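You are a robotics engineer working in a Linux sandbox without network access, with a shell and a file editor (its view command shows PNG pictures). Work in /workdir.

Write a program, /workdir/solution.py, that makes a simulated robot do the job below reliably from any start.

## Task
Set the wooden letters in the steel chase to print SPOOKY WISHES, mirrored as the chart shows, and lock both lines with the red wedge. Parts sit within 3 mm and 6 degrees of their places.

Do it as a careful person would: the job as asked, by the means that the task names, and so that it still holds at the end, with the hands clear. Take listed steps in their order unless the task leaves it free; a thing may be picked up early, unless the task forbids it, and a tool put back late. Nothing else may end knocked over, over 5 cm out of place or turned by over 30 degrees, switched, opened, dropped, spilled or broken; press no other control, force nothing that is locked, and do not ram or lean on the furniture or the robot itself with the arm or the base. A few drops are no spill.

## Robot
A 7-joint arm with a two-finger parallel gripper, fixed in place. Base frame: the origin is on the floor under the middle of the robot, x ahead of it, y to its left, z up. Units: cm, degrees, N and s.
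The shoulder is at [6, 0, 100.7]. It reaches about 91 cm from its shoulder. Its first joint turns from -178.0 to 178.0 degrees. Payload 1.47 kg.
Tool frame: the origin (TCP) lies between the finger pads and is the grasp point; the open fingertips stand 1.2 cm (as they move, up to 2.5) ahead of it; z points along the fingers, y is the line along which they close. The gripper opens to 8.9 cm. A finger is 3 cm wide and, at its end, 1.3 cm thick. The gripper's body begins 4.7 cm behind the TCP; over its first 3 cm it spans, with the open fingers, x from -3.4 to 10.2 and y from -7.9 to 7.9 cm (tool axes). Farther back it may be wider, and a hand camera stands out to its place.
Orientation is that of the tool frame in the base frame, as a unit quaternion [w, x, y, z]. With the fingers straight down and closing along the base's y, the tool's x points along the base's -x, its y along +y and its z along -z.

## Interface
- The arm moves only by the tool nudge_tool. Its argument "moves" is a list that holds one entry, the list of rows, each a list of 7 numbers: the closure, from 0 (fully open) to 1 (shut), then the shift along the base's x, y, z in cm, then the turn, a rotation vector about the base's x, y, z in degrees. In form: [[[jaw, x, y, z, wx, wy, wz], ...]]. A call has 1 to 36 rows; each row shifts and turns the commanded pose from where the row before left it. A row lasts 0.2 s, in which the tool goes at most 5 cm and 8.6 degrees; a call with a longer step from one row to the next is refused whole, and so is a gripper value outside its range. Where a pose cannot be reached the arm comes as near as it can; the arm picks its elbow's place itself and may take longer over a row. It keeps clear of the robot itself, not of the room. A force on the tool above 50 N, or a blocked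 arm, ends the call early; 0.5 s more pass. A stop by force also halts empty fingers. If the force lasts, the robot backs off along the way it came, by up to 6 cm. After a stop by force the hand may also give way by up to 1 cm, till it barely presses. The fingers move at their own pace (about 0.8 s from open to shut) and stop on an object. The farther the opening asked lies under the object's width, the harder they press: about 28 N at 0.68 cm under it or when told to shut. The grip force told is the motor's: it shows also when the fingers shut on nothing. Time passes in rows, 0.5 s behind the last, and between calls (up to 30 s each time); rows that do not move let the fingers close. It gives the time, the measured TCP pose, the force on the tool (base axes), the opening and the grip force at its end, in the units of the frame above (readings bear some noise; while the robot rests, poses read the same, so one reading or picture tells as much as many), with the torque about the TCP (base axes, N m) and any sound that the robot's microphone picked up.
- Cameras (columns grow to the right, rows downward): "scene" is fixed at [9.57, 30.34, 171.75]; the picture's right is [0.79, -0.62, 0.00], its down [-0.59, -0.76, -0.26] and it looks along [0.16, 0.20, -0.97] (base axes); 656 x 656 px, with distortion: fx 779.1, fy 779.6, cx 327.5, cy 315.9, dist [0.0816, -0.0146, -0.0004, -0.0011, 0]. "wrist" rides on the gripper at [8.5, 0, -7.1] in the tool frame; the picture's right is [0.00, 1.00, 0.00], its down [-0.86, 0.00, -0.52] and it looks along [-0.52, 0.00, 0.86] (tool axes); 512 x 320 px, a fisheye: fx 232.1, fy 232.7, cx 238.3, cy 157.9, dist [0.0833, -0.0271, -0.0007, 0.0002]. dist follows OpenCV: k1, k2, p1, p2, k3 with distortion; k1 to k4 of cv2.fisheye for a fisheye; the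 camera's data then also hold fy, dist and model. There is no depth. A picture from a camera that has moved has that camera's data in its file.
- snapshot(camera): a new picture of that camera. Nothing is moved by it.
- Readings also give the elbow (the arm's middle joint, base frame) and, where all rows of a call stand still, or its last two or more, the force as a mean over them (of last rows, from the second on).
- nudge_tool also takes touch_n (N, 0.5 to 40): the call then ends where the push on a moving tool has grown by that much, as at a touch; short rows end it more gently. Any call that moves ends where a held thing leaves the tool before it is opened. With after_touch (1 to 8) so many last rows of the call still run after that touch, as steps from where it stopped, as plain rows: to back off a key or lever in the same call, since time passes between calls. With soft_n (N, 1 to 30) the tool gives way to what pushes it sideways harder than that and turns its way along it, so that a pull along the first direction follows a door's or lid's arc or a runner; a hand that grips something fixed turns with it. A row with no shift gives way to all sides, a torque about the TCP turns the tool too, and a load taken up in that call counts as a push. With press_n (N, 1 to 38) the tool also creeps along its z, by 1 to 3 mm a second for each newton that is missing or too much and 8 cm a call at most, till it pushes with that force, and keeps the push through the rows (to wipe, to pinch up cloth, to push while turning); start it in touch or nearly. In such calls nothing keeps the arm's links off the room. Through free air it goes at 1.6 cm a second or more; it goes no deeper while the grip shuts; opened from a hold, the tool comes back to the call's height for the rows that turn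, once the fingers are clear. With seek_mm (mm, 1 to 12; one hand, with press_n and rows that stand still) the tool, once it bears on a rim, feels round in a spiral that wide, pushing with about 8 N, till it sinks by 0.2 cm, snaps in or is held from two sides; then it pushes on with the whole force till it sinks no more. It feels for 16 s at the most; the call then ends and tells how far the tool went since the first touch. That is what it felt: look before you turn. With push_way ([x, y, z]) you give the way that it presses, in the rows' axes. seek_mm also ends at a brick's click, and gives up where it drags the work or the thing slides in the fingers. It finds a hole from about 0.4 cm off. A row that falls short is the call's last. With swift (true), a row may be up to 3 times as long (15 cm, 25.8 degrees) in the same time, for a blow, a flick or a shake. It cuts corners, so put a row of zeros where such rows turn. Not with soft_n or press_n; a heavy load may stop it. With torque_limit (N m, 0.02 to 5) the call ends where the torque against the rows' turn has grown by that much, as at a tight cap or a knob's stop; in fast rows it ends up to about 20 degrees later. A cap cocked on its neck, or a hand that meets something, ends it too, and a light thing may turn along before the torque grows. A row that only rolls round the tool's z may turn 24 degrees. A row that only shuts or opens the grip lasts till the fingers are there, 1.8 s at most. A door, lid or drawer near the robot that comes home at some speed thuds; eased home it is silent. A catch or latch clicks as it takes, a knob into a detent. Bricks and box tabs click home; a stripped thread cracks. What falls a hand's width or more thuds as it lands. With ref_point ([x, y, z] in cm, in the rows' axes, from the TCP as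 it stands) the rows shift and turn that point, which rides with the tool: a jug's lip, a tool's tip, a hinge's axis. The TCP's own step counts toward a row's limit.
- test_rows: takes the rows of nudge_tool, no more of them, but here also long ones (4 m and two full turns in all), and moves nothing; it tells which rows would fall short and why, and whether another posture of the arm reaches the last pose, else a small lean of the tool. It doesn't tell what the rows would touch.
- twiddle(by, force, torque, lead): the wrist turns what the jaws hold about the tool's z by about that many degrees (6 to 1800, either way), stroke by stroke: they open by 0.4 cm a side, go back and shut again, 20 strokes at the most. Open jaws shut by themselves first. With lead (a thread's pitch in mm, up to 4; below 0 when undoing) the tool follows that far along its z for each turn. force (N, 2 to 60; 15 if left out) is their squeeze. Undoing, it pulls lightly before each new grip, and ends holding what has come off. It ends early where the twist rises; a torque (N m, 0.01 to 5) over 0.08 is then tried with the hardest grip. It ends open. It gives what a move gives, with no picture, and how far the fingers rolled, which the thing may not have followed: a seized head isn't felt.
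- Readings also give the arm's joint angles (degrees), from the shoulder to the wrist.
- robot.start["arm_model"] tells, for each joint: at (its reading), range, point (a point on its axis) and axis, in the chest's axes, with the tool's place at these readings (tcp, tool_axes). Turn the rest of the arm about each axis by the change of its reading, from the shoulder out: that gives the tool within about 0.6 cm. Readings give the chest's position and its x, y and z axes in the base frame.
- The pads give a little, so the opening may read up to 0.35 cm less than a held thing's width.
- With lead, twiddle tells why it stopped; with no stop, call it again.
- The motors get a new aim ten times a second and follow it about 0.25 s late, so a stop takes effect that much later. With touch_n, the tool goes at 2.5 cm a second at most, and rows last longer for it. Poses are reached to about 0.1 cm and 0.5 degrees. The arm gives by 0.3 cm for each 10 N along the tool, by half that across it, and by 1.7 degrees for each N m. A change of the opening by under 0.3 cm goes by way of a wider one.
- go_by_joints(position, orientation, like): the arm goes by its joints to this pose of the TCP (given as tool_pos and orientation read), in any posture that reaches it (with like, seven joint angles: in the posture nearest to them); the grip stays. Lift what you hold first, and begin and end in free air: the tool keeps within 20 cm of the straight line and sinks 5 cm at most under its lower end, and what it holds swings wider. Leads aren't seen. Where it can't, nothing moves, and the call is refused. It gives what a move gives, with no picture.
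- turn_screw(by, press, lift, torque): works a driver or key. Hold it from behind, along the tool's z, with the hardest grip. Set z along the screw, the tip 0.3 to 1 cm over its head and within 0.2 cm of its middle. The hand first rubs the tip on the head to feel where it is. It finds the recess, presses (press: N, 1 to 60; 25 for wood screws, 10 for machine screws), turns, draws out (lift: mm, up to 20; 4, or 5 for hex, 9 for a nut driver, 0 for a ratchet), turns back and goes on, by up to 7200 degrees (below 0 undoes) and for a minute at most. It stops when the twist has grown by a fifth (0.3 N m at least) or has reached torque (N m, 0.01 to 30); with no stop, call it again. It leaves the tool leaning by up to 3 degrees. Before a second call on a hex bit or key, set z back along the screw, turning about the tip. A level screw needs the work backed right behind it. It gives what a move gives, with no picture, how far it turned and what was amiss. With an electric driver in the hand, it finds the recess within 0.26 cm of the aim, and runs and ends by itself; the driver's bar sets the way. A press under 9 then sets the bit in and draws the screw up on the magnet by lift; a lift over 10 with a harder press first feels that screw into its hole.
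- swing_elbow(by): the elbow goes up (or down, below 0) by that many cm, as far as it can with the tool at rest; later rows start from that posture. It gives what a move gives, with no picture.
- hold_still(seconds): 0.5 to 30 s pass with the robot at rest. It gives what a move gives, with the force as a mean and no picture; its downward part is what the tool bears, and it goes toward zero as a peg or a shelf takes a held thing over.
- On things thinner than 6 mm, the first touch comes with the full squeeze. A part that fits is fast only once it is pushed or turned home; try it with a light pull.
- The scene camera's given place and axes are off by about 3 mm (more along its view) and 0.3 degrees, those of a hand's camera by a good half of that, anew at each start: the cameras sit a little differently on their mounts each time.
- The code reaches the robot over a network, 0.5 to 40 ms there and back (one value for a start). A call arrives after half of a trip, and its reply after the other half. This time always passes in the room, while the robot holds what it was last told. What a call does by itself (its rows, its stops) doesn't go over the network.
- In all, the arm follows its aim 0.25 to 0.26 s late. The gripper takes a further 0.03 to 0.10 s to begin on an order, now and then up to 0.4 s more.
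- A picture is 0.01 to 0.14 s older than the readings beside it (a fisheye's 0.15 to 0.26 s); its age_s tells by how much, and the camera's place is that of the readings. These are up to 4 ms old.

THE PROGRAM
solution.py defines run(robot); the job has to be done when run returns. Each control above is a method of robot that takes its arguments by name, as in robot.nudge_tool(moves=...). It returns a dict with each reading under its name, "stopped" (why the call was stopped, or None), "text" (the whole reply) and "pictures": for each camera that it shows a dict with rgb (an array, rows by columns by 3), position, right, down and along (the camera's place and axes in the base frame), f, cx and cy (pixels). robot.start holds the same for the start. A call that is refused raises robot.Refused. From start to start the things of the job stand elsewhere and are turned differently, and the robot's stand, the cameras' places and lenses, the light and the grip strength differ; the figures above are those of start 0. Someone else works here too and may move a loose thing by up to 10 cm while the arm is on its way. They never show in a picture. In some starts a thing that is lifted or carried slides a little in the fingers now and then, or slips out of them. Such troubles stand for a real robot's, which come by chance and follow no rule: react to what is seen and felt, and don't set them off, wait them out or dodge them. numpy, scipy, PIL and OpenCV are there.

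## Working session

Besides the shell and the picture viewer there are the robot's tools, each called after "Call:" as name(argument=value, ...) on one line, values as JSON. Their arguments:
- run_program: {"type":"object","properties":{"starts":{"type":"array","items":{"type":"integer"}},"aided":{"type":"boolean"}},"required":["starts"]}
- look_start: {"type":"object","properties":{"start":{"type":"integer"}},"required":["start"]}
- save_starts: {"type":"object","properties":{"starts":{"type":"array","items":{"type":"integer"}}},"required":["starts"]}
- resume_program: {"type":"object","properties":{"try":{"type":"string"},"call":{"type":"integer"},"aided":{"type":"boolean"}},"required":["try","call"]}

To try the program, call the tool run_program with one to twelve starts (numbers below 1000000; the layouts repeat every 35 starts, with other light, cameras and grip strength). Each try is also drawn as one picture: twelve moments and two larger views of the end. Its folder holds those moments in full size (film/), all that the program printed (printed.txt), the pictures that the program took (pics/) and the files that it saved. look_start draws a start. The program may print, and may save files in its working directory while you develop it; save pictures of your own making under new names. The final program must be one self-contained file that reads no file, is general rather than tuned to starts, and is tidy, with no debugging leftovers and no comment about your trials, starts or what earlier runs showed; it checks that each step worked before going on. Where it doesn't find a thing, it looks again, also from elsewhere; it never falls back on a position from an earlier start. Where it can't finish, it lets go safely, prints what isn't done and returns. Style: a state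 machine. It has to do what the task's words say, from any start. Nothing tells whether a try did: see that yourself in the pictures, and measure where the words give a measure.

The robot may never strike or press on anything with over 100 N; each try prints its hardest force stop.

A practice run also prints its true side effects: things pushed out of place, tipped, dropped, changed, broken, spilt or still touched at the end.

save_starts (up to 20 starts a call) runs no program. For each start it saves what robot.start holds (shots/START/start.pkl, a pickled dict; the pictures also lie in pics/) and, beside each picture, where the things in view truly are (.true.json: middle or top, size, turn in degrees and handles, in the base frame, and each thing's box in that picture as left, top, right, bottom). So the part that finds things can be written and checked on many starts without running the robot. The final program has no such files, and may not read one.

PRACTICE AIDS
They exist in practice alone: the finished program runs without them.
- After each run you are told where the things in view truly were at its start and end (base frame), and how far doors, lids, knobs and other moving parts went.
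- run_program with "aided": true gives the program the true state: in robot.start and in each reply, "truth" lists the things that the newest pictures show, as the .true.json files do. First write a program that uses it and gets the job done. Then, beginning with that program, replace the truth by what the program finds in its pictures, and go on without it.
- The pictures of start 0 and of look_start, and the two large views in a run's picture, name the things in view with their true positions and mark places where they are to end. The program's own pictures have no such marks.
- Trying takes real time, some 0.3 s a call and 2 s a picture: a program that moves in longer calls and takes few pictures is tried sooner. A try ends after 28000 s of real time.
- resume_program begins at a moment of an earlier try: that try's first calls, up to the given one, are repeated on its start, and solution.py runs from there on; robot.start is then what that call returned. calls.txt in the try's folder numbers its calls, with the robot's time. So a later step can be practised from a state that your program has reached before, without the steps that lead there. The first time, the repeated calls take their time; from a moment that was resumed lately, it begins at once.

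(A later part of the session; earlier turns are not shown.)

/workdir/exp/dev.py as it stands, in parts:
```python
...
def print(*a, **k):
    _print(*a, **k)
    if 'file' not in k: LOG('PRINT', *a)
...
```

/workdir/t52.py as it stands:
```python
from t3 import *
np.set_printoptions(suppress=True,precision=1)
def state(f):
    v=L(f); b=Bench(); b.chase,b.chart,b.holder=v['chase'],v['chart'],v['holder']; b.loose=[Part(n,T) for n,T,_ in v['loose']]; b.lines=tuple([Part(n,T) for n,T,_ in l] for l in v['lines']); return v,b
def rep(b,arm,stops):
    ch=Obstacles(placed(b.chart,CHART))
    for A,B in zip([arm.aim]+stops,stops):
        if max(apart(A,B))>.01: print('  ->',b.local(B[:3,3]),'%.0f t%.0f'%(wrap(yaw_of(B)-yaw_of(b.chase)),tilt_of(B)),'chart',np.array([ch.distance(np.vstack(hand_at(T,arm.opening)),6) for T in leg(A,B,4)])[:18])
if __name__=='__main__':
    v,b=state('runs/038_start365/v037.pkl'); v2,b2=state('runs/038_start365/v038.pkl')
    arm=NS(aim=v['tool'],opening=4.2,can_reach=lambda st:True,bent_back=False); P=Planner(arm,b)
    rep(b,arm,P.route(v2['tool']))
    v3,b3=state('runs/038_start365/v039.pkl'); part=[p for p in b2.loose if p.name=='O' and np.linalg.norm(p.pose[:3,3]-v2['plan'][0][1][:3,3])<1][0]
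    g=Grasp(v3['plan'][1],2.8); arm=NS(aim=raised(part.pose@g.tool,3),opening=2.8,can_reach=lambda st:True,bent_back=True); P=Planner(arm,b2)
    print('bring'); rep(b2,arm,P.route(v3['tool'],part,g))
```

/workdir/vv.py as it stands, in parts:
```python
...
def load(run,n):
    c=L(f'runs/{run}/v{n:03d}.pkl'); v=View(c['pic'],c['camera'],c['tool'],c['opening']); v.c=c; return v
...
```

```bash
cd /workdir && ls -t t*.py | head -12; echo; cat t60.py; echo ------; cat t59.py | head -60; echo ------; cat exp/state.py; echo -----; cat mkstate.py; echo ----; cat lg.sh; nproc; python - <<'E'
import pickle
w=pickle.load(open('worlds.pkl','rb'))
print(type(w), len(w))
k=list(w)[0] if isinstance(w,dict) else 0
print(k, w[k] if not isinstance(w[k],dict) else {a:(type(b)) for a,b in w[k].items()})
E
```

```text
t60.py
t59.py
t56.py
t58.py
t57.py
t55.py
t54.py
t53.py
t52.py
t51.py
t50.py
t3.py

from t52 import *
WW=L('worlds.pkl'); _c=cheapest; _r=Planner.route; cur=[]
def cheapest(options,extra,accept):
    r=_c(options,extra,accept)
    if len(options)>1000 and isinstance(options[0][1],list) and cur and r is not None:
        top=lambda st:max(T[2,3] for T in st); low=min(top(st) for _,st in options)
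        if top(r)>low+2:
            alt=_c([o for o in options if top(o[1])<low+1.5],extra,accept); base=min(c for c,_ in options)
            for st in (r,alt):
                if st is None: print('no low way'); continue
                c=[c for c,s in options if s is st][0]; print(cur[0].name,'effort %.0f hazard %.0f'%(c-base,extra(st))); 
                P=cur[1]; ch=Obstacles(placed(b.chart,CHART))
                for A,B in zip([P.arm.aim]+st,st):
                    if max(apart(A,B))>.01: print('    ',b.local(B[:3,3]),'%.0f'%wrap(yaw_of(B)-yaw_of(b.chase)),'chart %.1f'%min(ch.distance(hand_at(T,2.8)[1],6) for T in leg(A,B,2)))
    return r
def route(self,goal,part=None,grasp=None):
    if part is None: return [goal]
    cur[:]=[part,self]; return _r(self,goal,part,grasp)
Planner.route=route
import t3; t3.cheapest=cheapest
for s in map(int,sys.argv[1:]):
    b=Bench(); b.chase,b.chart,b.holder,loose=WW[s]; b.loose=[Part(n,T) for n,T,_ in loose]; Planner.route.__globals__; _r.__globals__['cheapest']=cheapest
    print(s,b.local(b.chart[:3,3]),play(b),flush=True)
------
from t3 import *
import re
def worlds():
    out={}
    for r in sorted(glob.glob('runs/0[23]*')):
        k=int(r.split('start')[1])%35
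        for f in sorted(glob.glob(r+'/v*.pkl'))[:20]:
            try: v=L(f)
            except Exception: continue
            if v['plan'] and v['holder'] is not None and len(v['loose'])==13 and not v['lines'][0]:
                out[k]=(v['chase'],v['chart'],v['holder'],v['loose']); break
    return out
import os
if not os.path.exists('worlds.pkl'): pickle.dump(worlds(),open('worlds.pkl','wb'))
WW=L('worlds.pkl')
for s in map(int,sys.argv[1:]):
    b=Bench(); b.chase,b.chart,b.holder,loose=WW[s]; b.loose=[Part(n,T) for n,T,_ in loose]
    if hasattr(b,'sightings'): b.sightings=[b.chase]
    print(s,play(b),flush=True)
------
_S = {'chase': [[0.70492, 0.70929, 0.0, 22.94667], [-0.70929, 0.70492, -0.0, 66.66122], [-0.0, -0.0, 1.0, 75.0], [0.0, 0.0, 0.0, 1.0]], 'chart': [[0.64019, 0.76822, -0.0, 33.29111], [-0.76822, 0.64019, 0.0, 78.62864], [0.0, -0.0, 1.0, 75.0], [0.0, 0.0, 0.0, 1.0]], 'holder': [[0.70703, 0.70718, 0.0, 52.01979], [-0.70718, 0.70703, -0.0, 40.01313], [-0.0, -0.0, 1.0, 75.0], [0.0, 0.0, 0.0, 1.0]], 'loose': [['E', [[-0.9784, 0.20673, 0.0, 33.75505], [-0.20673, -0.9784, 0.0, 48.84242], [0.0, 0.0, 1.0, 75.0], [0.0, 0.0, 0.0, 1.0]], 0.8623890757413162], ['S', [[-0.40865, 0.91269, 0.0, 59.2729], [-0.91269, -0.40865, 0.0, 40.64387], [0.0, 0.0, 1.0, 75.0], [0.0, 0.0, 0.0, 1.0]], 0.8859592462450357], ['S', [[-0.9964, -0.08477, 0.0, 34.7087], [0.08477, -0.9964, 0.0, 61.80619], [0.0, 0.0, 1.0, 75.0], [0.0, 0.0, 0.0, 1.0]], 0.869726108743652], ['H', [[-0.8509, -0.52534, 0.0, 40.95642], [0.52534, -0.8509, 0.0, 58.69263], [0.0, 0.0, 1.0, 75.0], [0.0, 0.0, 0.0, 1.0]], 0.8506894234832437], ['wedge', [[0.27005, -0.96285, -0.0, 41.21448], [0.96285, 0.27005, 0.0, 39.31286], [0.0, -0.0, 1.0, 75.0], [0.0, 0.0, 0.0, 1.0]], 0.0]], 'lines': [[['S', [[0.70492, 0.70929, 0.0,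 28.84693], [-0.70929, 0.70492, -0.0, 64.05811], [-0.0, -0.0, 1.0, 75.5], [0.0, 0.0, 0.0, 1.0]], 0.0], ['P', [[0.70492, 0.70929, 0.0, 27.53102], [-0.70929, 0.70492, -0.0, 65.38217], [-0.0, -0.0, 1.0, 75.5], [0.0, 0.0, 0.0, 1.0]], 0.0], ['O', [[0.70492, 0.70929, 0.0, 26.10804], [-0.70929, 0.70492, -0.0, 66.81398], [-0.0, -0.0, 1.0, 75.5], [0.0, 0.0, 0.0, 1.0]], 0.0], ['O', [[0.70492, 0.70929, 0.0, 24.62083], [-0.70929, 0.70492, -0.0, 68.31039], [-0.0, -0.0, 1.0, 75.5], [0.0, 0.0, 0.0, 1.0]], 0.0], ['K', [[0.70492, 0.70929, 0.0, 23.14638], [-0.70929, 0.70492, -0.0, 69.79398], [-0.0, -0.0, 1.0, 75.5], [0.0, 0.0, 0.0, 1.0]], 0.0], ['Y', [[0.70492, 0.70929, 0.0, 21.6342], [-0.70929, 0.70492, -0.0, 71.31553], [-0.0, -0.0, 1.0, 75.5], [0.0, 0.0, 0.0, 1.0]], 0.0]], [['W', [[0.70492, 0.70929, 0.0, 25.12903], [-0.70929, 0.70492, -0.0, 61.13162], [-0.0, -0.0, 1.0, 75.5], [0.0, 0.0, 0.0, 1.0]], 0.0]]], 'tool': [[-0.65541, 0.70753, -0.26428, 26.80387], [0.65615, 0.70669, 0.26469, 59.82148], [0.37404, 7e-05, -0.92741, 90.38343], [0.0, 0.0, 0.0, 1.0]], 'camera': [[0.70753, 0.69772, 0.11225, 23.17367], [0.70669, -0.69856, -0.11228, 63.68699], [7e-05, 0.15877, -0.98732, 100.13794], [0.0, 0.0, 0.0, 1.0]]}
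def _restore(robot):
    global _J
    _J = J = Job(Spy(robot)); b = J.bench; A = lambda x: None if x is None else pose(np.array(x)[:3, 3], Rotation.from_matrix(np.array(x)[:3, :3]).as_matrix())
    b.chase, b.chart, b.holder = A(_S['chase']), A(_S['chart']), A(_S['holder']); P = lambda q: Part(q[0], A(q[1]), q[2])
    b.loose = [P(q) for q in _S['loose']]; b.lines = tuple([P(q) for q in l] for l in _S['lines'])
    J.arm.mount_errors = [(inv(A(_S['tool'])) @ A(_S['camera']) @ inv(MOUNT))[:3, 3]] * 12
    return J
def run(robot):
    global MOST_TROUBLES, MOST_STEPS
    MOST_TROUBLES, MOST_STEPS = 14, 330
    J = _restore(robot); J.bench.disturbed = True; J.surveys = 1; J.leads = [np.r_[J.arm.tool[:2, 3], 76]]
    J.locate = J.choose
    J.run(); print('time %.0f calls %d views %d' % (_t[0], _J.robot.calls, _n[0]))
-----
import sys,pickle,numpy as np
d=pickle.load(open('runs/%s/v%03d.pkl'%(sys.argv[1],int(sys.argv[2])),'rb'))
def c(x):
    if isinstance(x,np.ndarray): return x.round(5).tolist()
    if isinstance(x,(list,tuple)): return [c(y) for y in x]
    return float(x) if isinstance(x,np.floating) else x
S={k:c(d[k]) for k in 'chase chart holder loose lines tool camera'.split()}
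old=open('exp/state.py').read().split('\n')
body='\n'.join(old[1:7])+'\n    return J'
open('exp/state.py','w').write('_S = %r\n'%S+body+'''
def run(robot):
    global MOST_TROUBLES, MOST_STEPS
    MOST_TROUBLES, MOST_STEPS = 14, 330
    J = _restore(robot); J.bench.disturbed = True; J.surveys = 1; J.leads = [np.r_[J.arm.tool[:2, 3], 76]]
    J.locate = J.choose
    J.run(); print('time %.0f calls %d views %d' % (_t[0], _J.robot.calls, _n[0]))
''')
----
#!/bin/bash
# compact view of a log: states on one line, with notable lines kept
d=$(ls -td /workdir/runs/*$1 | head -1); echo -n "$(basename $d): "
python - $d/log.txt <<'PY'
import sys,re
out='';last=None;call=''
for l in open(sys.argv[1]):
    l=l.rstrip()
    m=re.match(r'\s+#(\d+) (\S+)',l)
    if m:
        call=m.group(1)
        if 'SHORT' in l or 'thud' in l or 'click' in l or 'above' in l or 'blocked' in l or 'left' in l or 'leave' in l: out+=' {'+re.sub(r'yaw.*J \[.*?\]','',l.strip())[:90]+'}'
        elif ' n1  ' in l and ('stopped' in l): out+='*'
        continue
    if l.startswith('PRINT'): out+=' <<#'+call+l[5:]+'>>'; continue
    if l.startswith('  slack'): out+='('+l.split()[1]+')'; continue
    if 'find_held' in l:
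        q=[float(x) for x in re.findall(r'-?\d+\.\d*',l)]
        if q[0]<.68 or max(map(abs,q[1:4]))>.33 or max(map(abs,q[4:]))>.01: out+='[%.2f d%.1f,%.1f,%.1f r%.0f]'%(*q[:4],max(map(abs,q[4:])))
        continue
    if 'read_block' in l:
        w=l.split(); out+='['+w[1]+w[2]+(' f'+w[-1] if w[2]=='S' else '')+']'; continue
    if 'find_loose' in l: out+='['+' '.join(l.split('|')[0].split()[1:])+']'; continue
    if l.startswith('  plan'):
        if last=='APPROACH':
            m=re.search(r'G \[.*?\] yaw (\S+) tilt (\S+)',l); out+='%s%d%s'%('x' if abs(abs(float(m.group(1)))-90)<45 else '|',round(float(m.group(2))),'>mat' if 'False' in l else '')
        continue
    if l.startswith('  loose'): out+=re.sub(r"[ ']|missing|\[\]",'',l[l.index('missing'):]); continue
    if l.startswith(' '): continue
    w=l.split() or ['?']; last=w[0]
    if w[0]=='APPROACH': out+='\n#'+call+' '+(w+[''])[1]+' '
    elif w[0] not in('CHOOSE','BRING','RELEASE','GRASP','SLIDE','LOCATE','SURVEY','RETIRE'): out+=' '+w[0].lower()[:3]
o=out.replace(" ins"," i").replace(" che(","(").split("\n"); res=[]; key=lambda x:re.sub(r'[\d.#]','',x)
for x in o:
    if len(res)>1 and key(x)==key(res[-1]) and '>mat' in x: continue
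    res.append(x)
t=" ".join(x[:330] for x in res); t=re.sub(r' <<#\d+ bring: x>> rec','',t); t=re.sub(r' yaw[^>]*>>','>>',t)
t=re.sub(r'#\d+ (\w) \[(0\.8[5-9]|0\.9\d)\1( f0.0(0[4-9]|[1-9]\d))?\](\|-?\d+) i(\*?)\(-?0\.[012]\d\)',r'\1\5\6',t)
t=t.replace('stopped in row','row').replace('the held thing left the tool','SLIP').replace('the arm was stopped on its way','stopped').replace('SPOOKY WISHES is set and locked.','DONE')
print(t[:int(__import__("os").environ.get("N",1500))])
PY
2
<class 'dict'> 24
1 (array([[ 7.07047175e-01,  7.07166383e-01, -2.69448174e-10,
         2.98307389e+01],
       [-7.07166383e-01,  7.07047175e-01, -1.43170612e-10,
         5.95341397e+01],
       [ 8.92671261e-11,  2.91773067e-10,  1.00000000e+00,
         7.50000006e+01],
       [ 0.00000000e+00,  0.00000000e+00,  0.00000000e+00,
         1.00000000e+00]]), array([[ 7.74199806e-01,  6.32941277e-01,  1.44476514e-09,
         3.00021365e+01],
       [-6.32941277e-01,  7.74199806e-01,  1.69414970e-09,
         7.44977466e+01],
       [-4.62396209e-11, -2.22606186e-09,  1.00000000e+00,
         7.50000002e+01],
       [ 0.00000000e+00,  0.00000000e+00,  0.00000000e+00,
         1.00000000e+00]]), array([[-7.06477625e-01, -7.07735378e-01, -3.48738326e-10,
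         5.89194393e+01],
       [ 7.07735378e-01, -7.06477625e-01, -3.89997905e-10,
         3.29129231e+01],
       [ 2.96394902e-11, -5.22339244e-10,  1.00000000e+00,
         7.49999996e+01],
       [ 0.00000000e+00,  0.00000000e+00,  0.00000000e+00,
         1.00000000e+00]]), [('S', array([[ 0.63832713, -0.76976521,  0.        , 62.69911573],
       [ 0.76976521,  0.63832713,  0.        , 48.59886916],
       [ 0.        ,  0.        ,  1.        , 75.        ],
       [ 0.        ,  0.        ,  0.        ,  1.        ]]), np.float64(0.8623515826340966)), ('O', array([[ 0.88697947,  0.46180885,  0.        , 57.40210049],
       [-0.46180885,  0.88697947,  0.        , 46.85712347],
       [ 0.        ,  0.        ,  1.        , 75.        ],
       [ 0.        ,  0.        ,  0.        ,  1.        ]]), np.float64(0.84264605598582)), ('P', array([[ 3.91500090e-02,  9.99233345e-01,  0.00000000e+00,
         4.06766451e+01],
       [-9.99233345e-01,  3.91500090e-02,  0.00000000e+00,
         4.26154931e+01],
       [ 0.00000000e+00,  0.00000000e+00,  1.00000000e+00,
         7.50000000e+01],
       [ 0.00000000e+00,  0.00000000e+00,  0.00000000e+00,
         1.00000000e+00]]), np.float64(0.8490753729744899)), ('S', array([[-0.52910798,  0.8485545 ,  0.        , 66.28693457],
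       [-0.8485545 , -0.52910798,  0.        , 36.93074813],
       [ 0.        ,  0.        ,  1.        , 75.        ],
       [ 0.        ,  0.        ,  0.        ,  1.        ]]), np.float64(0.8827677582312448)), ('H', array([[-0.99248143,  0.12239531,  0.        , 47.16747969],
       [-0.12239531, -0.99248143,  0.        , 44.12470236],
       [ 0.        ,  0.        ,  1.        , 75.        ],
       [ 0.        ,  0.        ,  0.        ,  1.        ]]), np.float64(0.8510769627837989)), ('W', array([[ 9.99092086e-01, -4.26028625e-02,  0.00000000e+00,
         4.50866692e+01],
       [ 4.26028625e-02,  9.99092086e-01,  0.00000000e+00,
         5.29750310e+01],
       [ 0.00000000e+00,  0.00000000e+00,  1.00000000e+00,
         7.50000000e+01],
       [ 0.00000000e+00,  0.00000000e+00,  0.00000000e+00,
         1.00000000e+00]]), np.float64(0.836091786069795)), ('S', array([[ 0.65313182, -0.75724423,  0.        , 55.74453988],
       [ 0.75724423,  0.65313182,  0.        , 54.85565895],
       [ 0.        ,  0.        ,  1.        , 75.        ],
       [ 0.        ,  0.        ,  0.        ,  1.        ]]), np.float64(0.8392923146190318)), ('O', array([[ 0.85050665,  0.5259643 ,  0.        , 50.74895974],
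       [-0.5259643 ,  0.85050665,  0.        , 48.67288926],
       [ 0.        ,  0.        ,  1.        , 75.        ],
       [ 0.        ,  0.        ,  0.        ,  1.        ]]), np.float64(0.8703926998460187)), ('Y', array([[ 0.99304826,  0.11770789,  0.        , 46.54844574],
       [-0.11770789,  0.99304826,  0.        , 60.56224421],
       [ 0.        ,  0.        ,  1.        , 75.        ],
       [ 0.        ,  0.        ,  0.        ,  1.        ]]), np.float64(0.828148448480739)), ('I', array([[-0.99547253, -0.0950497 ,  0.        , 44.55065299],
       [ 0.0950497 , -0.99547253,  0.        , 37.97402355],
       [ 0.        ,  0.        ,  1.        , 75.        ],
       [ 0.        ,  0.        ,  0.        ,  1.        ]]), np.float64(0.8268297831091181)), ('E', array([[ 0.76463696, -0.64446126,  0.        , 50.90333197],
       [ 0.64446126,  0.76463696,  0.        , 37.30075474],
       [ 0.        ,  0.        ,  1.        , 75.        ],
       [ 0.        ,  0.        ,  0.        ,  1.        ]]), np.float64(0.840940742753202)), ('K', array([[-0.44593049,  0.8950676 ,  0.        , 46.6690248 ],
       [-0.8950676 , -0.44593049,  0.        , 32.38798075],
       [ 0.        ,  0.        ,  1.        , 75.        ],
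       [ 0.        ,  0.        ,  0.        ,  1.        ]]), np.float64(0.8274583287004772)), ('wedge', array([[-6.45620672e-01, -7.63658267e-01, -5.38648024e-10,
         5.74030728e+01],
       [ 7.63658267e-01, -6.45620672e-01, -4.63440783e-10,
         4.09268646e+01],
       [ 6.14808132e-12, -7.10549968e-10,  1.00000000e+00,
         7.49999994e+01],
       [ 0.00000000e+00,  0.00000000e+00,  0.00000000e+00,
         1.00000000e+00]]), 0.0)])
```

```bash
cd /workdir && cat src/c_view.py src/d_loose.py
```

```text
# ---------------------------------------------------------------- pictures

MAT_HUE = (0.105, 0.285)  # the purple mat's log(R/G) and log(B/G) under white light

# For the edge between an inner and an outer material: a mix of R, G, B that rises outwards.
CONTRAST = {
    ("steel", "bed"): (0.3, 0.5, 0.2),
    ("steel", ""): (1.0, -0.3, 0.0),
    ("steel", "wood"): (1.0, 0.0, -1.0),
    ("slate", "card"): (0.3, 0.5, 0.2),
    ("ink", "wood"): (0.7, 0.3, 0.0),
    **{("wood", outer): (-1.0, 0.0, 1.0) for outer in ("", "bed", "steel")},
    **{("red", outer): (-1.0, 1.0, 0.0) for outer in ("", "bed", "steel", "wood")},
    **{("finger", outer): (0.3, 0.5, 0.2) for outer in ("", "bed")},
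}


def ramp(x, low, high):
    return np.clip((x - low) / (high - low), 0, 1)


def camera_of(picture):
    axes = np.column_stack([picture["right"], picture["down"], picture["along"]])
    return pose(picture["position"], Rotation.from_matrix(axes).as_matrix())


class View:
    """A picture, white-balanced on the mat, with its camera and the hand that shows in it."""

    def __init__(self, picture, camera, tool=None, opening=WIDEST):
        self.lens = {key: picture[key] for key in ("f", "fy", "cx", "cy", "dist", "model")}
        self.camera, self.tool, self.opening = camera, tool, opening
        self.hand = [] if tool is None else placed(tool, hand_shape(round(opening, 2)))
        rgb = np.asarray(picture["rgb"], np.float32)
        smooth = cv2.GaussianBlur(rgb, (0, 0), 0.7) + 6
        a, b = np.log(smooth[..., 0] / smooth[..., 1]), np.log(smooth[..., 2] / smooth[..., 1])
        grey = smooth.mean(2)
        purple = (a + b > 0.24) & (b > 0.1) & (a < 0.45) & (grey > 0.35 * np.percentile(grey, 90))
        cast_a = cast_b = 0.0
        brightness = np.percentile(grey, 75)
        if purple.mean() > 0.01:
            cast_a, cast_b = np.median(a[purple]) - MAT_HUE[0], np.median(b[purple]) - MAT_HUE[1]
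            brightness = np.median(grey[purple])
        a, b, grey = a - cast_a, b - cast_b, grey / brightness
        self.rgb = rgb * np.float32(np.exp([-cast_a, 0, -cast_b]) * 150 / brightness)
        red = ramp(a, 0.4, 0.7)
        mat = ramp(a + b, 0.18, 0.3) * ramp(b, 0.1, 0.2) * (1 - red)
        warm = ramp(a - b + 0.08 * np.minimum(grey, 1), 0.23, 0.36) * ramp(-b, 0.04, 0.12)
        wood = warm * ramp(grey, 0.15, 0.3) * (1 - red)
        steel = ramp(b - a, 0.1, 0.18) * ramp(-a, 0.0, 0.06) * ramp(grey, 0.15, 0.25)
        plain = (1 - red) * (1 - mat) * (1 - wood)
        self.colours = dict(red=red, mat=mat, wood=wood, steel=steel, ink=plain * ramp(grey, 0.8, 0.6),
                            pale=plain * (1 - steel) * ramp(grey, 0.6, 0.9))
        border = ndimage.binary_opening(rgb.max(2) < 4, iterations=2)
        self.lit = ndimage.binary_erosion(~border, iterations=3)

    @property
    def eye(self):
        return self.camera[:3, 3]

    def project(self, points):
        x, y, z = np.moveaxis(carry(inv(self.camera), points), -1, 0)
        lens, k = self.lens, self.lens["dist"]
        if lens["model"] == "fisheye":
            radius = np.hypot(x, y) + 1e-9
            angle = np.arctan2(radius, z)
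            scale = angle * np.polyval([*k[3::-1], 1], np.minimum(angle, 1.4) ** 2) / radius
        else:
            z = np.maximum(z, 1e-3)
            scale = np.polyval([k[1], k[0], 1], np.minimum((x * x + y * y) / z ** 2, 1)) / z
        return np.stack([lens["f"] * x * scale + lens["cx"], lens["fy"] * y * scale + lens["cy"]], -1)

    def sample(self, image, points):
        return read(image, self.project(points))

    def pixel_size(self, point):
        return np.linalg.norm(point - self.eye) / self.lens["f"]

    def cover(self, scene):
        """The pixels that these solids fill."""
        mask = np.zeros(self.lit.shape, np.uint8)
        for T, solid in scene:
            ring = cv2.convexHull(np.int32(16 * self.project(carry(T, solid.corners))))
            cv2.fillConvexPoly(mask, ring, 1, shift=4)
        return mask > 0

    def clear(self, scene=()):
        """The pixels that neither the hand nor these solids hide."""
        return self.lit & ~ndimage.binary_dilation(self.cover(self.hand + list(scene)), iterations=2)


def search(views, marks, around, span, yaws, step, hidden=()):
    """Slides and turns coloured marks over the bench; gives the best pose and the share that agrees.

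    marks holds groups of (colour, points in the thing's frame); each group counts the same.
    """
    reach = int(max(np.hypot(*points[:, :2].T).max() for _, points in marks) / step) + 1
    half = (int(span / step) + reach + 0.25) * step
    clear = [view.clear(hidden) for view in views]
    layers = {}
    for colour, points in marks:
        for z in set(points[:, 2].round(1)):
            plane = carry(around, grid((-half, half), (-half, half), z, step))
            pixels = [view.project(plane) for view in views]
            seen = sum(read(mask, at) for mask, at in zip(clear, pixels))
            found = sum(read(view.colours[colour] * mask, at) for view, mask, at in zip(views, clear, pixels))
            layers[colour, z] = (found + 0.05) / (seen + 0.2)
    size, best = len(plane) - 2 * reach, (-1.0, None)
    for yaw in yaws:
        score = np.zeros((size, size), np.float32)
        for colour, points in marks:
            cells = np.rint(carry(spin(Z * yaw), points)[:, :2] / step).astype(int) + reach
            for (i, j), z in zip(cells, points[:, 2].round(1)):
                score += layers[colour, z][j:j + size, i:i + size] / (len(points) * len(marks))
        row, column = np.unravel_index(score.argmax(), score.shape)
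        if score[row, column] > best[0]:
            place = step * (np.array([column, row]) - (size - 1) / 2)
            best = (float(score[row, column]), around @ level([*place, 0], yaw))
    return best[1], best[0]


def glyph_edges(letter, eye, step):
    """Points on the border of a raised letter as seen from eye, and the outward direction at each."""
    points, outward = [], []
    for index, ring in enumerate(GLYPHS[letter]):
        sense = np.sign(cv2.contourArea(np.float32(ring), oriented=True)) * (-1 if index else 1)
        for a, b in zip(ring, np.roll(ring, -1, 0)):
            count = int(np.linalg.norm(b - a) / step + 0.3)
            away = sense * np.cross([*(b - a), 0], Z)
            z = SHOULDER if away @ (eye - [*a, SHOULDER]) > 0 else TYPE_HIGH
            normal = unit(np.cross([*(b - a), 0], [*a, z] - eye))
            for k in range(count):
                points.append([*(a + (b - a) * (k + 0.5) / count), z])
                outward.append(normal * np.sign(normal @ away))
    return np.array(points), np.array(outward)


def visible_edges(view, T, solids, letter, others):
    """The edges of a body that should show: points and outward directions in its frame, and colour mixes."""
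    eye, own_eye = view.eye, carry(inv(T), view.eye)
    pixel = view.pixel_size(T[:3, 3])
    scene = placed(T, solids) + list(others) + view.hand
    edges = [(*solid.outline(own_eye, 3 * pixel), solid) for solid in solids]
    points, outward = (np.concatenate([edge[i] for edge in edges]) for i in (0, 1))
    inner = np.concatenate([[solid.material] * len(p) for p, _, solid in edges])
    P, N = carry(T, points), outward @ T[:3, :3].T
    material, depth = cast(scene, eye, np.concatenate([P - 0.02 * N, P + 0.03 * N, P + 2.5 * pixel * N]))
    (within, near, far), depth = material.reshape(3, -1), depth[:len(P)]
    own_depth = np.concatenate([solid.entry(own_eye, unit(p - 0.02 * n - own_eye)) for p, n, solid in edges])
    shows = (within == inner) & (near == far) & (depth > own_depth - 0.01)
    mixes = np.array([CONTRAST.get(pair, (0, 0, 0)) for pair in zip(inner, near)]).reshape(-1, 3) * shows[:, None]
    if letter in GLYPHS and own_eye[2] > TYPE_HIGH + 0.3 * np.linalg.norm(own_eye):
        p, n = glyph_edges(letter, own_eye, 2.5 * pixel)
        shows = cast(scene, eye, carry(T, p))[1] > np.linalg.norm(p - own_eye, axis=1) - 0.1
        points, outward = np.r_[points, p], np.r_[outward, n]
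        mixes = np.r_[mixes, np.outer(shows, CONTRAST["ink", "wood"])]
    keep = mixes.any(1) & (view.sample(view.lit, carry(T, points)) > 0.99)
    return points[keep], outward[keep], mixes[keep]


def edge_offsets(view, P, N, mixes, reach):
    """How many pixels outwards each edge lies in the picture, whether it was found, and pixels to a cm."""
    at = view.project(P)
    along = unit(view.project(P + 0.01 * np.cross(N, unit(P - view.eye))) - at)
    across = along[:, ::-1] * [1, -1]
    scale = ((view.project(P + 0.01 * N) - at) * across).sum(1) / 0.01
    across *= np.sign(scale)[:, None]
    steps = np.arange(-reach - 1, reach + 1.01, 0.25)
    pixels = at[:, None, None] + steps[:, None, None] * across[:, None, None] \
        + np.array([-0.8, 0, 0.8])[:, None] * along[:, None, None]
    profile = sum(read(view.rgb[..., c], pixels).mean(2) * mixes[:, c, None] for c in range(3))
    slope = 4 * ndimage.gaussian_filter1d(profile, 2.5, axis=1, order=1)
    peak = slope[:, 4:-4].argmax(1) + 4
    before, top, after = (slope[np.arange(len(P)), peak + k] for k in (-1, 0, 1))
    offset = steps[peak] + 0.25 * np.clip((before - after) / (2 * (before - 2 * top + after) - 1e-9), -1, 1)
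    return offset, (top > 2.0) & (top >= before) & (top >= after), abs(scale)


def fit(views, T, solids, spread, others=(), letter=None, axes=None, reaches=(5, 3, 2, 2)):
    """Moves a body till its edges lie on those in the pictures; gives its pose and the share that do.

    spread is how far it may be off: three shifts (cm) and three turns (degrees), along and about
    the base's axes or the given ones.
    """
    frame = pose(T[:3, 3], None if axes is None else axes[:3, :3])
    own, total, spread = inv(frame) @ T, np.zeros(6), np.maximum(spread, 1e-4)
    share = 0.0
    for turn, reach in enumerate(reaches):
        if turn % 2 == 0:
            edges = [visible_edges(view, T, solids, letter, others) for view in views]
        rows, offsets, count = [np.zeros((0, 6))], [np.zeros(0)], 0
        for view, (points, outward, mixes) in zip(views, edges):
            if len(points):
                P, N = carry(T, points), outward @ T[:3, :3].T
                offset, found, scale = edge_offsets(view, P, N, mixes, reach)
                lever = np.radians(np.cross(P - T[:3, 3], N))
                rows.append((np.c_[N @ frame[:3, :3], lever @ frame[:3, :3]] * scale[:, None])[found])
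                offsets.append(offset[found])
                count += len(points)
        J, miss = np.concatenate(rows) * spread, np.concatenate(offsets)
        if len(miss) < 10:
            return T, 0.0
        change = np.zeros(6)
        for width in np.geomspace(reach / 2, 0.4, 6):
            weighted = J.T / (1 + ((miss - J @ change) / width) ** 2) / 0.7 ** 2
            change = np.linalg.solve(weighted @ J + np.eye(6), weighted @ miss - total / spread)
        total += change * spread
        T = frame @ pose(total[:3]) @ spin(total[3:]) @ own
        share = np.sum(abs(miss - J @ change) < 0.8) / count
    return T, share


# ---------------------------------------------------------------- parts in any position

@functools.cache
def points_of(name):
    return np.concatenate([solid.surface(0.4) for solid in SHAPES[name]])


def middle_of(name):
    return Z * points_of(name)[:, 2].max() / 2


def colour_of(name):
    return SHAPES[name][0].material


def lying(name, turn, point):
    """The pose of a part that is turned so and rests with its middle over this point."""
    T = turn @ pose(-middle_of(name))
    return pose(point - Z * carry(T, points_of(name))[:, 2].min()) @ T


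def stray_colour(view, colour, known):
    """Where a picture shows this colour and no known thing accounts for it."""
    owners = [(T, solid) for T, solid in known if solid.material in (colour, "card")]
    return view.colours[colour] * view.clear(owners)


def stray_spots(view, colour, known, step=0.25):
    """The places on the bench where something unknown of this colour lies."""
    span = min(32.0, 1.3 * (view.eye[2] - BENCH_HEIGHT))
    plane = view.eye * [1, 1, 0] + grid((-span, span), (-span, span), BENCH_HEIGHT + 1.4, step)
    stray = view.sample(stray_colour(view, colour, known), plane) > 0.5
    labels, count = ndimage.label(ndimage.binary_opening(ndimage.binary_closing(stray, iterations=4), iterations=2))
    blobs = [plane[labels == label + 1] for label in range(count)]
    return [blob.mean(0) for blob in sorted(blobs, key=len, reverse=True) if 1.5 < len(blob) * step ** 2 < 60]


def fills(view, name, T, others):
    """The share of a part's open outline in which a picture shows its colours."""
    points = carry(T, 0.8 * points_of(name) + 0.2 * middle_of(name))
    open_ = cast(others + view.hand, view.eye, points)[1] > np.linalg.norm(points - view.eye, axis=1)
    colours = view.colours[colour_of(name)] + view.colours["ink"] * (name != WEDGE)
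    return view.sample(colours, points[open_]).mean() if open_.any() else 1.0


def backdrop(view, point):
    """The dark areas of a picture that are too large for a part at this point, such as the floor."""
    size = int(1.8 / view.pixel_size(point)) * 2 + 1
    dark = cv2.medianBlur(np.uint8((view.rgb[..., 0] < 105) & (view.colours["mat"] < 0.5)), 7)
    return cv2.morphologyEx(dark, cv2.MORPH_OPEN, cv2.getStructuringElement(cv2.MORPH_ELLIPSE, (size, size)))


class Sight:
    """What some pictures show round one point, to be compared with a part in a given pose."""

    def __init__(self, views, name, point, known, margin=1.0):
        self.name, self.point, self.obstacles, self.samples = name, point, Obstacles(known), []
        self.size = np.linalg.norm(points_of(name) - middle_of(name), axis=1).max()
        colour, half = colour_of(name), self.size + margin
        for view in views:
            facing = pose(point) @ turning(Z, view.eye - point)
            targets = carry(facing, patch((-half, half), (-half, half), 0, half / 20))
            targets = targets[view.sample(view.lit, targets) > 0.9]
            material, behind = cast(known + view.hand, view.eye, targets)
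            images = (view.colours[colour], view.colours["ink"], view.rgb[..., 0], stray_colour(view, colour, known))
            near = np.where(material == "", 1 - view.sample(backdrop(view, point), targets), 1)
            own, ink, red, stray = (view.sample(image, targets) * near for image in images)
            dark = ramp(red, 65, 40) * own * (name != WEDGE)  # ink in the shade takes on the wood's hue
            own, ink = own - 0.7 * dark, ink * (name != WEDGE) + dark
            explained = np.select([material == colour, material == "ink", material == "", np.isin(material, ON_CHART)],
                                  [own, 1 - own, 1 - own - ink, 1], 1 - own)
            open_ = np.maximum(1 - explained, 0.4)
            self.samples.append((view.eye, targets, behind, own - explained, ink - explained, open_, stray))

    def centre(self):
        """The point where the things that nothing known accounts for line up in all the pictures."""
        points = np.concatenate([patch((-3, 3), (-3, 3), z, 0.4) for z in np.arange(0.6, 5, 0.4)])
        points += [*self.point[:2], BENCH_HEIGHT]
        support = -0.01 * points[:, 2]
        for eye, targets, _, own, ink, *_ in self.samples:
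            gain = np.maximum(own, ink)
            rays = (targets - eye)[gain > 0.2]
            off = (rays ** 2).sum(1) - (unit(points - eye) @ rays.T) ** 2
            support += np.log(1 + np.exp(-off / self.size ** 2 * 1.5) @ gain[gain > 0.2])
        return points[support.argmax()]

    def compare(self, T):
        """How much more of the pictures a part in this pose accounts for, and how much there is to account for."""
        gain, extent = 0.0, 5.0
        for eye, targets, behind, own, ink, open_, stray in self.samples:
            material, depth = cast(placed(T, SHAPES[self.name]), eye, targets)
            shows = depth < behind
            gain += np.where(material == "ink", ink, own)[shows].sum()
            extent += np.where(shows, open_, stray).sum()
        return gain, extent

    def likeness(self, T):
        return np.divide(*self.compare(T))

    def merit(self, T):
        """The gain, less for a part that floats or sinks into something."""
        gap = self.obstacles.clearance(carry(T, points_of(self.name)))
        return self.compare(T)[0] * (1 - 0.2 * max(0.0, abs(gap) - 0.1))

    def settle(self, T, steps, effort):
        """Shifts and turns a part, at first by these steps, to where it fits the pictures best."""
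        moves, frame = np.diag(steps)[np.flatnonzero(steps)], pose(carry(T, middle_of(self.name)))

        def moved(amounts):
            return frame @ pose(amounts @ moves[:, :3]) @ spin(amounts @ moves[:, 3:]) @ inv(frame) @ T

        simplex = np.eye(len(moves) + 1)[:, 1:]
        return moved(optimize.minimize(lambda amounts: -self.merit(moved(amounts)), simplex[0], method="Nelder-Mead",
                                       options=dict(initial_simplex=simplex, maxfev=effort, xatol=0.1, fatol=2)).x)


def laid_flat(name, T, obstacles):
    """The pose with the nearest face down, resting on whatever lies under the part."""
    up = T[:3, :3] @ nearest_axis(T[2, :3])
    turn = turning(up, Z) @ pose(rotation=T[:3, :3])
    T = lying(name, turn, np.r_[carry(T, middle_of(name))[:2], BENCH_HEIGHT])
    core = carry(T, middle_of(name)) + (carry(T, points_of(name)) - carry(T, middle_of(name))) * [0.7, 0.7, 1]
    height = next(z for z in np.arange(0, 30, 0.05) if obstacles.clearance(core + Z * z) > -0.03)
    return raised(T, height)


def find_loose(views, name, spot, known):
    """How a part lies near this spot, flat on a face or leaning; gives likeness and pose."""
    middle = Sight(views, name, spot, known, margin=3).centre()
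    sight = Sight(views, name, middle, known, margin=1.5)
    ups = [up for up in itertools.product((-1, 0, 1), repeat=3)
           if 0 < np.abs(up).sum() < 3 and (name not in EITHER_WAY or up[:2] >= (0, 0))]
    poses = [level(middle, yaw) @ turning(up, Z) @ pose(-middle_of(name)) for up in ups for yaw in range(0, 360, 20)]
    for count, steps, effort in ((20, (0.5, 0.5, 0.5, 0, 0, 0), 20), (8, (0.4, 0.4, 0.4, 15, 15, 15), 100),
                                 (4, (0.3, 0.3, 0.3, 10, 10, 10), 150)):
        poses = [sight.settle(T, steps, effort) for T in sorted(poses, key=sight.merit)[-count:]]
    best = max(poses, key=sight.merit) @ pose(middle_of(name))
    alike = [best @ pose(rotation=turn) @ pose(-middle_of(name)) for turn in Rotation.create_group("O").as_matrix()]
    poses += [sight.settle(T, (0.2, 0.2, 0.2, 5, 5, 5), 80) for T in sorted(alike, key=sight.merit)[-4:]]
    flats = [sight.settle(laid_flat(name, T, sight.obstacles), (0.3, 0.3, 0, 0, 0, 8), 50) for T in poses]
    leaning, flat = max(poses, key=sight.merit), max(flats, key=sight.merit)
    alone = sight.obstacles.distance(carry(leaning, points_of(name))) > 0.6
    if alone or sight.merit(flat) > 0.95 * sight.merit(leaning):
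        T = fit(views, flat, SHAPES[name], (0.3, 0.3, 0, 0, 0, 4), known, name, reaches=(3, 2))[0]
    else:
        T = fit(views, leaning, SHAPES[name], (0.2, 0.2, 0.2, 5, 5, 5), known, name, reaches=(3, 2))[0]
    return sight.likeness(T), T
```

```bash
cd /workdir && cat t3.py; echo -----; cat t52.py | head -40; echo -----; cat lib0.py | head -30; cat exp/push.py | head -30; ls shots | head -50 | tr '\n' ' '; ls shots/0 shots/0/pics; python - <<'E'
import json,glob
f=glob.glob('shots/6/pics/*scene*.true.json')[0]
d=json.load(open(f))
t=d['things'] if isinstance(d,dict) and 'things' in d else d
for x in t: print({k:x[k] for k in x if k not in('box',)})
E
```

```text
from tv import *
from types import SimpleNamespace as NS
W=L('world010.pkl')
def world(s):
    C,K,H,Tw=W[s]; b=Bench(); b.chase,b.chart,b.holder=C,K,H
    for x in json.load(open(f'shots/{s}/pics/000_scene.true.json'))['things']:
        if 'letter' in x['name']: b.loose.append(Part(x['name'].split()[1].upper(),level([*x['centre'][:2],75],x['yaw'])))
        if 'wedge' in x['name']: b.loose.append(Part(WEDGE,Tw if x['tilt']>5 else level([*x['centre'][:2],x['foot_top_z'][0]],x['yaw'])))
    return b
def play(b,only=None):
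    arm=NS(aim=b.chase@down([20,0,20],270,22),opening=4.,can_reach=lambda st:True,bent_back=False); P=Planner(arm,b); out=[]
    for _ in range(24):
        if not b.wanted(): break
        name,line=next(iter(b.wanted().items())); part=[p for p in b.loose if p.name==name][0]
        t0=time.time(); plan=P.plan_for(part); dt=time.time()-t0
        if not plan: out.append(name+' NONE'); break
        g=plan.grasp.tool; pit=np.degrees(np.arcsin(plan.pick[2,0])); nv=''
        if name=='S': nv=next(('' if d==15.5 else ' v%d'%d for d in (15.5,18,22) if P.viewpoint(part.middle,d,(),STEEP) is not None),' NOVIEW')
        r1=None
        try:
            arm.opening=plan.opening; r1=P.route(raised(plan.pick,APPROACH)); arm.aim=raised(plan.pick,APPROACH); arm.opening=plan.grasp.width
            r2=P.route(raised(plan.goal@g,HOVER),part,plan.grasp); arm.aim=raised(plan.goal@g,HOVER); hh=max((T@inv(g))[2,3] for T in r2)-75; nv+=" r%.0fs"%(time.time()-t0-dt) if time.time()-t0-dt>5 else ""; my=min(b.local((T@inv(g))[:3,3])[1] for T in r2); nv+=" y%.0f"%my if my<min(-4.5,b.local(part.middle)[1]-1) else ""
        except Trouble: hh=-1-(r1 is not None)
        intr=P.intrusion(plan.pick,plan.opening); cd=Obstacles(placed(b.chart,CHART)).distance(hand_at(plan.pick,plan.opening)[1]); nv+=' c%.1f'%cd if cd<1.05 else ''
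        out.append('%s%s%s%d%s%s%s%s'%(name[0],'' if plan.final else '>mat','x' if abs(g[1,1])<.7 else '|',round(pit),' h%.0f'%hh if hh>5 or hh<0 else '',' i%.1f'%intr if intr>.3 else '',nv,' %.0fs'%dt if dt>8 else ''))
        if plan.final:
            b.loose.remove(part)
            if line is None: b.wedge=part
            else: part.pose=b.in_line(line,b.line_end(line)-WIDTHS[name]/2); b.lines[line].append(part)
            if only: break
        else: part.pose=plan.goal; part.handled=True
    return '%d: '%len(out)+', '.join(o for o in out if ' ' in o or '>' in o)
if __name__=='__main__':
  for s in [int(a) for a in sys.argv[1:]] or W: print(s,play(world(s)),flush=True)
-----
from t3 import *
np.set_printoptions(suppress=True,precision=1)
def state(f):
    v=L(f); b=Bench(); b.chase,b.chart,b.holder=v['chase'],v['chart'],v['holder']; b.loose=[Part(n,T) for n,T,_ in v['loose']]; b.lines=tuple([Part(n,T) for n,T,_ in l] for l in v['lines']); return v,b
def rep(b,arm,stops):
    ch=Obstacles(placed(b.chart,CHART))
    for A,B in zip([arm.aim]+stops,stops):
        if max(apart(A,B))>.01: print('  ->',b.local(B[:3,3]),'%.0f t%.0f'%(wrap(yaw_of(B)-yaw_of(b.chase)),tilt_of(B)),'chart',np.array([ch.distance(np.vstack(hand_at(T,arm.opening)),6) for T in leg(A,B,4)])[:18])
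if __name__=='__main__':
    v,b=state('runs/038_start365/v037.pkl'); v2,b2=state('runs/038_start365/v038.pkl')
    arm=NS(aim=v['tool'],opening=4.2,can_reach=lambda st:True,bent_back=False); P=Planner(arm,b)
    rep(b,arm,P.route(v2['tool']))
    v3,b3=state('runs/038_start365/v039.pkl'); part=[p for p in b2.loose if p.name=='O' and np.linalg.norm(p.pose[:3,3]-v2['plan'][0][1][:3,3])<1][0]
    g=Grasp(v3['plan'][1],2.8); arm=NS(aim=raised(part.pose@g.tool,3),opening=2.8,can_reach=lambda st:True,bent_back=True); P=Planner(arm,b2)
    print('bring'); rep(b2,arm,P.route(v3['tool'],part,g))
-----
import numpy as np, cv2, pickle, time
from scipy.spatial.transform import Rotation as Rot
def q2R(q): return Rot.from_quat([q[1],q[2],q[3],q[0]]).as_matrix()
def R2q(R):
    q=Rot.from_matrix(R).as_quat(); return [q[3],q[0],q[1],q[2]]
def down(yaw,pitch=0,roll=0):
    return (Rot.from_euler('z',yaw,degrees=True)*Rot.from_quat([0,1,0,0])*Rot.from_euler('y',pitch,degrees=True)*Rot.from_euler('x',roll,degrees=True)).as_matrix()
class A:
    def __init__(s,robot):
        s.r=robot; s.last=robot.start; s.p=np.array(robot.start['tool_pos'],float); s.R=q2R(robot.start['orientation']); s.jaw=0.; s.n=0; s.log=[]
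    def rows(s,p,R,step=4.,ang=8.):
        d=np.array(p,float)-s.p; w=Rot.from_matrix(R@s.R.T).as_rotvec(degrees=True)
        n=int(max(1,np.ceil(np.linalg.norm(d)/step),np.ceil(np.linalg.norm(w)/ang)))
        return [[s.jaw,*(d/n),*(w/n)] for _ in range(n)]
    def go(s,p,R=None,step=4.,still=0,**k):
        R=s.R if R is None else R
        rows=s.rows(p,R,step)+[[s.jaw,0,0,0,0,0,0]]*still
        t=time.time()
        for i in range(0,len(rows),36):
            s.last=s.r.nudge_tool(moves=[[[float(x) for x in r] for r in rows[i:i+36]]],**k)
        s.p=np.array(p,float); s.R=R
        l=s.last
        print('go',np.round(p,2),'->',l['tool_pos'],l['orientation'],l['ft_force'],l['opening'],l['grasp_force'],l['stopped'],l['joint angles'],l['time'],list(l.get('pictures',{})))
        if l['stopped']: s.p=np.array(l['tool_pos']); s.R=q2R(l['orientation'])
        return l
    def snap(s,name,cam='wrist'):
        l=s.r.snapshot(camera=cam)
        pic=dict(l['pictures'][cam]); pic['tool_pos']=l.get('tool_pos',s.last['tool_pos']); pic['orientation']=l.get('orientation',s.last['orientation']); pic['truth']=l.get('truth'); pic['opening']=l.get('opening')
        pickle.dump(pic,open(name+'.pkl','wb'))
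        return l
def run(robot):
    J = _restore(robot); arm, b = J.arm, J.bench; part = b.lines[0][-1]; along = b.chase[:3, 0]
    def show(tag):
        arm.look(); t = J.robot.truth; t = t.get('things', t) if isinstance(t, dict) else t
        print(tag, b.local(arm.tool[:3, 3]), (arm.force @ b.chase[:3, :3]).round(1), [(b.local(np.array(x['centre']))[[0, 2]] - [b.local(np.array(y['centre']))[0] for y in t if 'letter p' in y['name']][0] * np.array([1, 0]) + [4.21, 0], x['tilt']) for x in t if 'letter k' in x['name']])
    show('start'); arm.grip(0); behind = J.planner.push(part); J.travel(raised(behind, HOVER)); arm.feel(behind, 4, .35); show('down')
    for k in range(3):
        arm.feel(pose(along * 0.7) @ arm.aim, 5, 0.15); show('push')
    arm.feel(pose(along * 0.9) @ arm.aim, 5, 0.15); show('end')
    arm.move(pose(-along * 0.3) @ arm.aim, rest=0); show('back .3')
    arm.move(pose(-along * 0.5) @ arm.aim, rest=0); show('back .8')
    arm.move(raised(arm.aim, HOVER), step=0.8, rest=0); show('up')
0 1 10 11 12 13 14 15 16 17 18 19 2 20 21 22 23 24 25 26 27 28 29 3 30 31 32 33 34 4 5 6 7 8 9 shots/0:
pics
start.pkl

shots/0/pics:
000_scene.json
000_scene.png
000_scene.true.json
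000_wrist.json
000_wrist.png
000_wrist.true.json
{'name': 'letter s block', 'centre': [47.4, 43.7, 76.2], 'size': [1.8, 2.8, 2.3], 'yaw': -119.0, 'tilt': 0, 'foot_top_z': [75.0, 77.3]}
{'name': 'letter p block', 'centre': [49.9, 58.9, 76.2], 'size': [2.0, 2.8, 2.3], 'yaw': 85.0, 'tilt': 0, 'foot_top_z': [75.0, 77.3]}
{'name': 'letter o block', 'centre': [48.5, 32.3, 76.2], 'size': [2.1, 2.8, 2.3], 'yaw': 44.0, 'tilt': 0, 'foot_top_z': [75.0, 77.3]}
{'name': 'letter o block', 'centre': [66.6, 43.1, 76.2], 'size': [2.1, 2.8, 2.3], 'yaw': -49.0, 'tilt': 0, 'foot_top_z': [75.0, 77.3]}
{'name': 'letter k block', 'centre': [61.3, 46.7, 76.2], 'size': [2.3, 2.8, 2.3], 'yaw': -74.0, 'tilt': 0, 'foot_top_z': [75.0, 77.3]}
{'name': 'letter y block', 'centre': [52.8, 54.7, 76.2], 'size': [2.0, 2.8, 2.3], 'yaw': -57.0, 'tilt': 0, 'foot_top_z': [75.0, 77.3]}
{'name': 'letter w block', 'centre': [54.8, 48.1, 76.2], 'size': [3.1, 2.8, 2.3], 'yaw': 67.0, 'tilt': 0, 'foot_top_z': [75.0, 77.3]}
{'name': 'letter i block', 'centre': [47.1, 52.4, 76.2], 'size': [1.3, 2.8, 2.3], 'yaw': -158.0, 'tilt': 0, 'foot_top_z': [75.0, 77.3]}
{'name': 'letter s block', 'centre': [37.4, 55.9, 76.2], 'size': [1.8, 2.8, 2.3], 'yaw': -43.0, 'tilt': 0, 'foot_top_z': [75.0, 77.3]}
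{'name': 'letter h block', 'centre': [35.0, 51.6, 76.2], 'size': [2.4, 2.8, 2.3], 'yaw': -144.0, 'tilt': 0, 'foot_top_z': [75.0, 77.3]}
{'name': 'letter e block', 'centre': [40.3, 50.0, 76.2], 'size': [1.9, 2.8, 2.3], 'yaw': -39.0, 'tilt': 0, 'foot_top_z': [75.0, 77.3]}
{'name': 'letter s block', 'centre': [39.1, 43.2, 76.2], 'size': [1.8, 2.8, 2.3], 'yaw': -121.0, 'tilt': 0, 'foot_top_z': [75.0, 77.3]}
{'name': 'locking wedge', 'centre': [55.5, 36.4, 77.4], 'size': [1.6, 7.4, 4.0], 'yaw': -45.0, 'tilt': 0, 'foot_top_z': [75.4, 79.4]}
{'name': 'type chart', 'centre': [34.4, 70.5, 83.1], 'size': [26.0, 8.6, 16.3], 'yaw': -47.0, 'tilt': 0, 'foot_top_z': [75.0, 91.3]}
{'name': 'pen pot', 'centre': [59.0, 64.0, 79.9], 'size': [8.0, 8.0, 9.8], 'yaw': 135.0, 'tilt': 0, 'foot_top_z': [75.0, 84.8]}
```

View /workdir/runs/043_start426/pics/020_wrist.png

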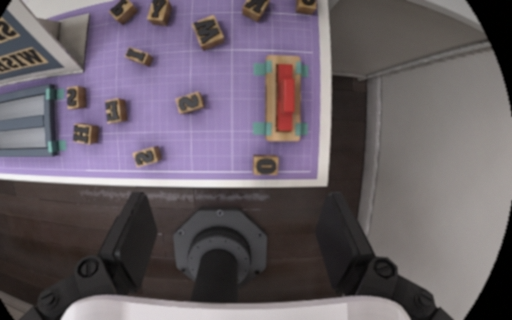

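```bash
cd /workdir && ls runs/043_start426/pics/*wrist.png | xargs -n1 basename | tr '\n' ' '; echo; grep -l "not where it was seen" runs/*/printed.txt | tr '\n' ' '; echo; python - <<'E'
from PIL import Image
import glob
fs=sorted(glob.glob('runs/043_start426/pics/*wrist.png'))
sel=[f for f in fs if 55<=int(f.split('/')[-1][:3])<=150][:12]
print([f[-13:-10] for f in sel])
m=Image.new('RGB',(512*3,320*4))
for i,f in enumerate(sel): m.paste(Image.open(f),(512*(i%3),320*(i//3)))
m.save('m.png')
E
```

```text
000_wrist.png 003_wrist.png 006_wrist.png 010_wrist.png 015_wrist.png 020_wrist.png 025_wrist.png 031_wrist.png 037_wrist.png 044_wrist.png 049_wrist.png 055_wrist.png 062_wrist.png 073_wrist.png 080_wrist.png 087_wrist.png 091_wrist.png 097_wrist.png 103_wrist.png 114_wrist.png 120_wrist.png 126_wrist.png 137_wrist.png 143_wrist.png 149_wrist.png 154_wrist.png 164_wrist.png 172_wrist.png 178_wrist.png 188_wrist.png 196_wrist.png 202_wrist.png 212_wrist.png 219_wrist.png 225_wrist.png 230_wrist.png 240_wrist.png 247_wrist.png 
runs/015_start15/printed.txt runs/015_start32/printed.txt runs/026_start141/printed.txt runs/026_start150/printed.txt runs/031_start176/printed.txt runs/033_start242/printed.txt runs/035_start303/printed.txt runs/036_start303/printed.txt runs/036_start315/printed.txt runs/039_start347/printed.txt runs/040_start385/printed.txt runs/042_start416/printed.txt runs/042_start420/printed.txt runs/043_start426/printed.txt runs/043_start431/printed.txt 
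['055', '062', '073', '080', '087', '091', '097', '103', '114', '120', '126', '137']
```

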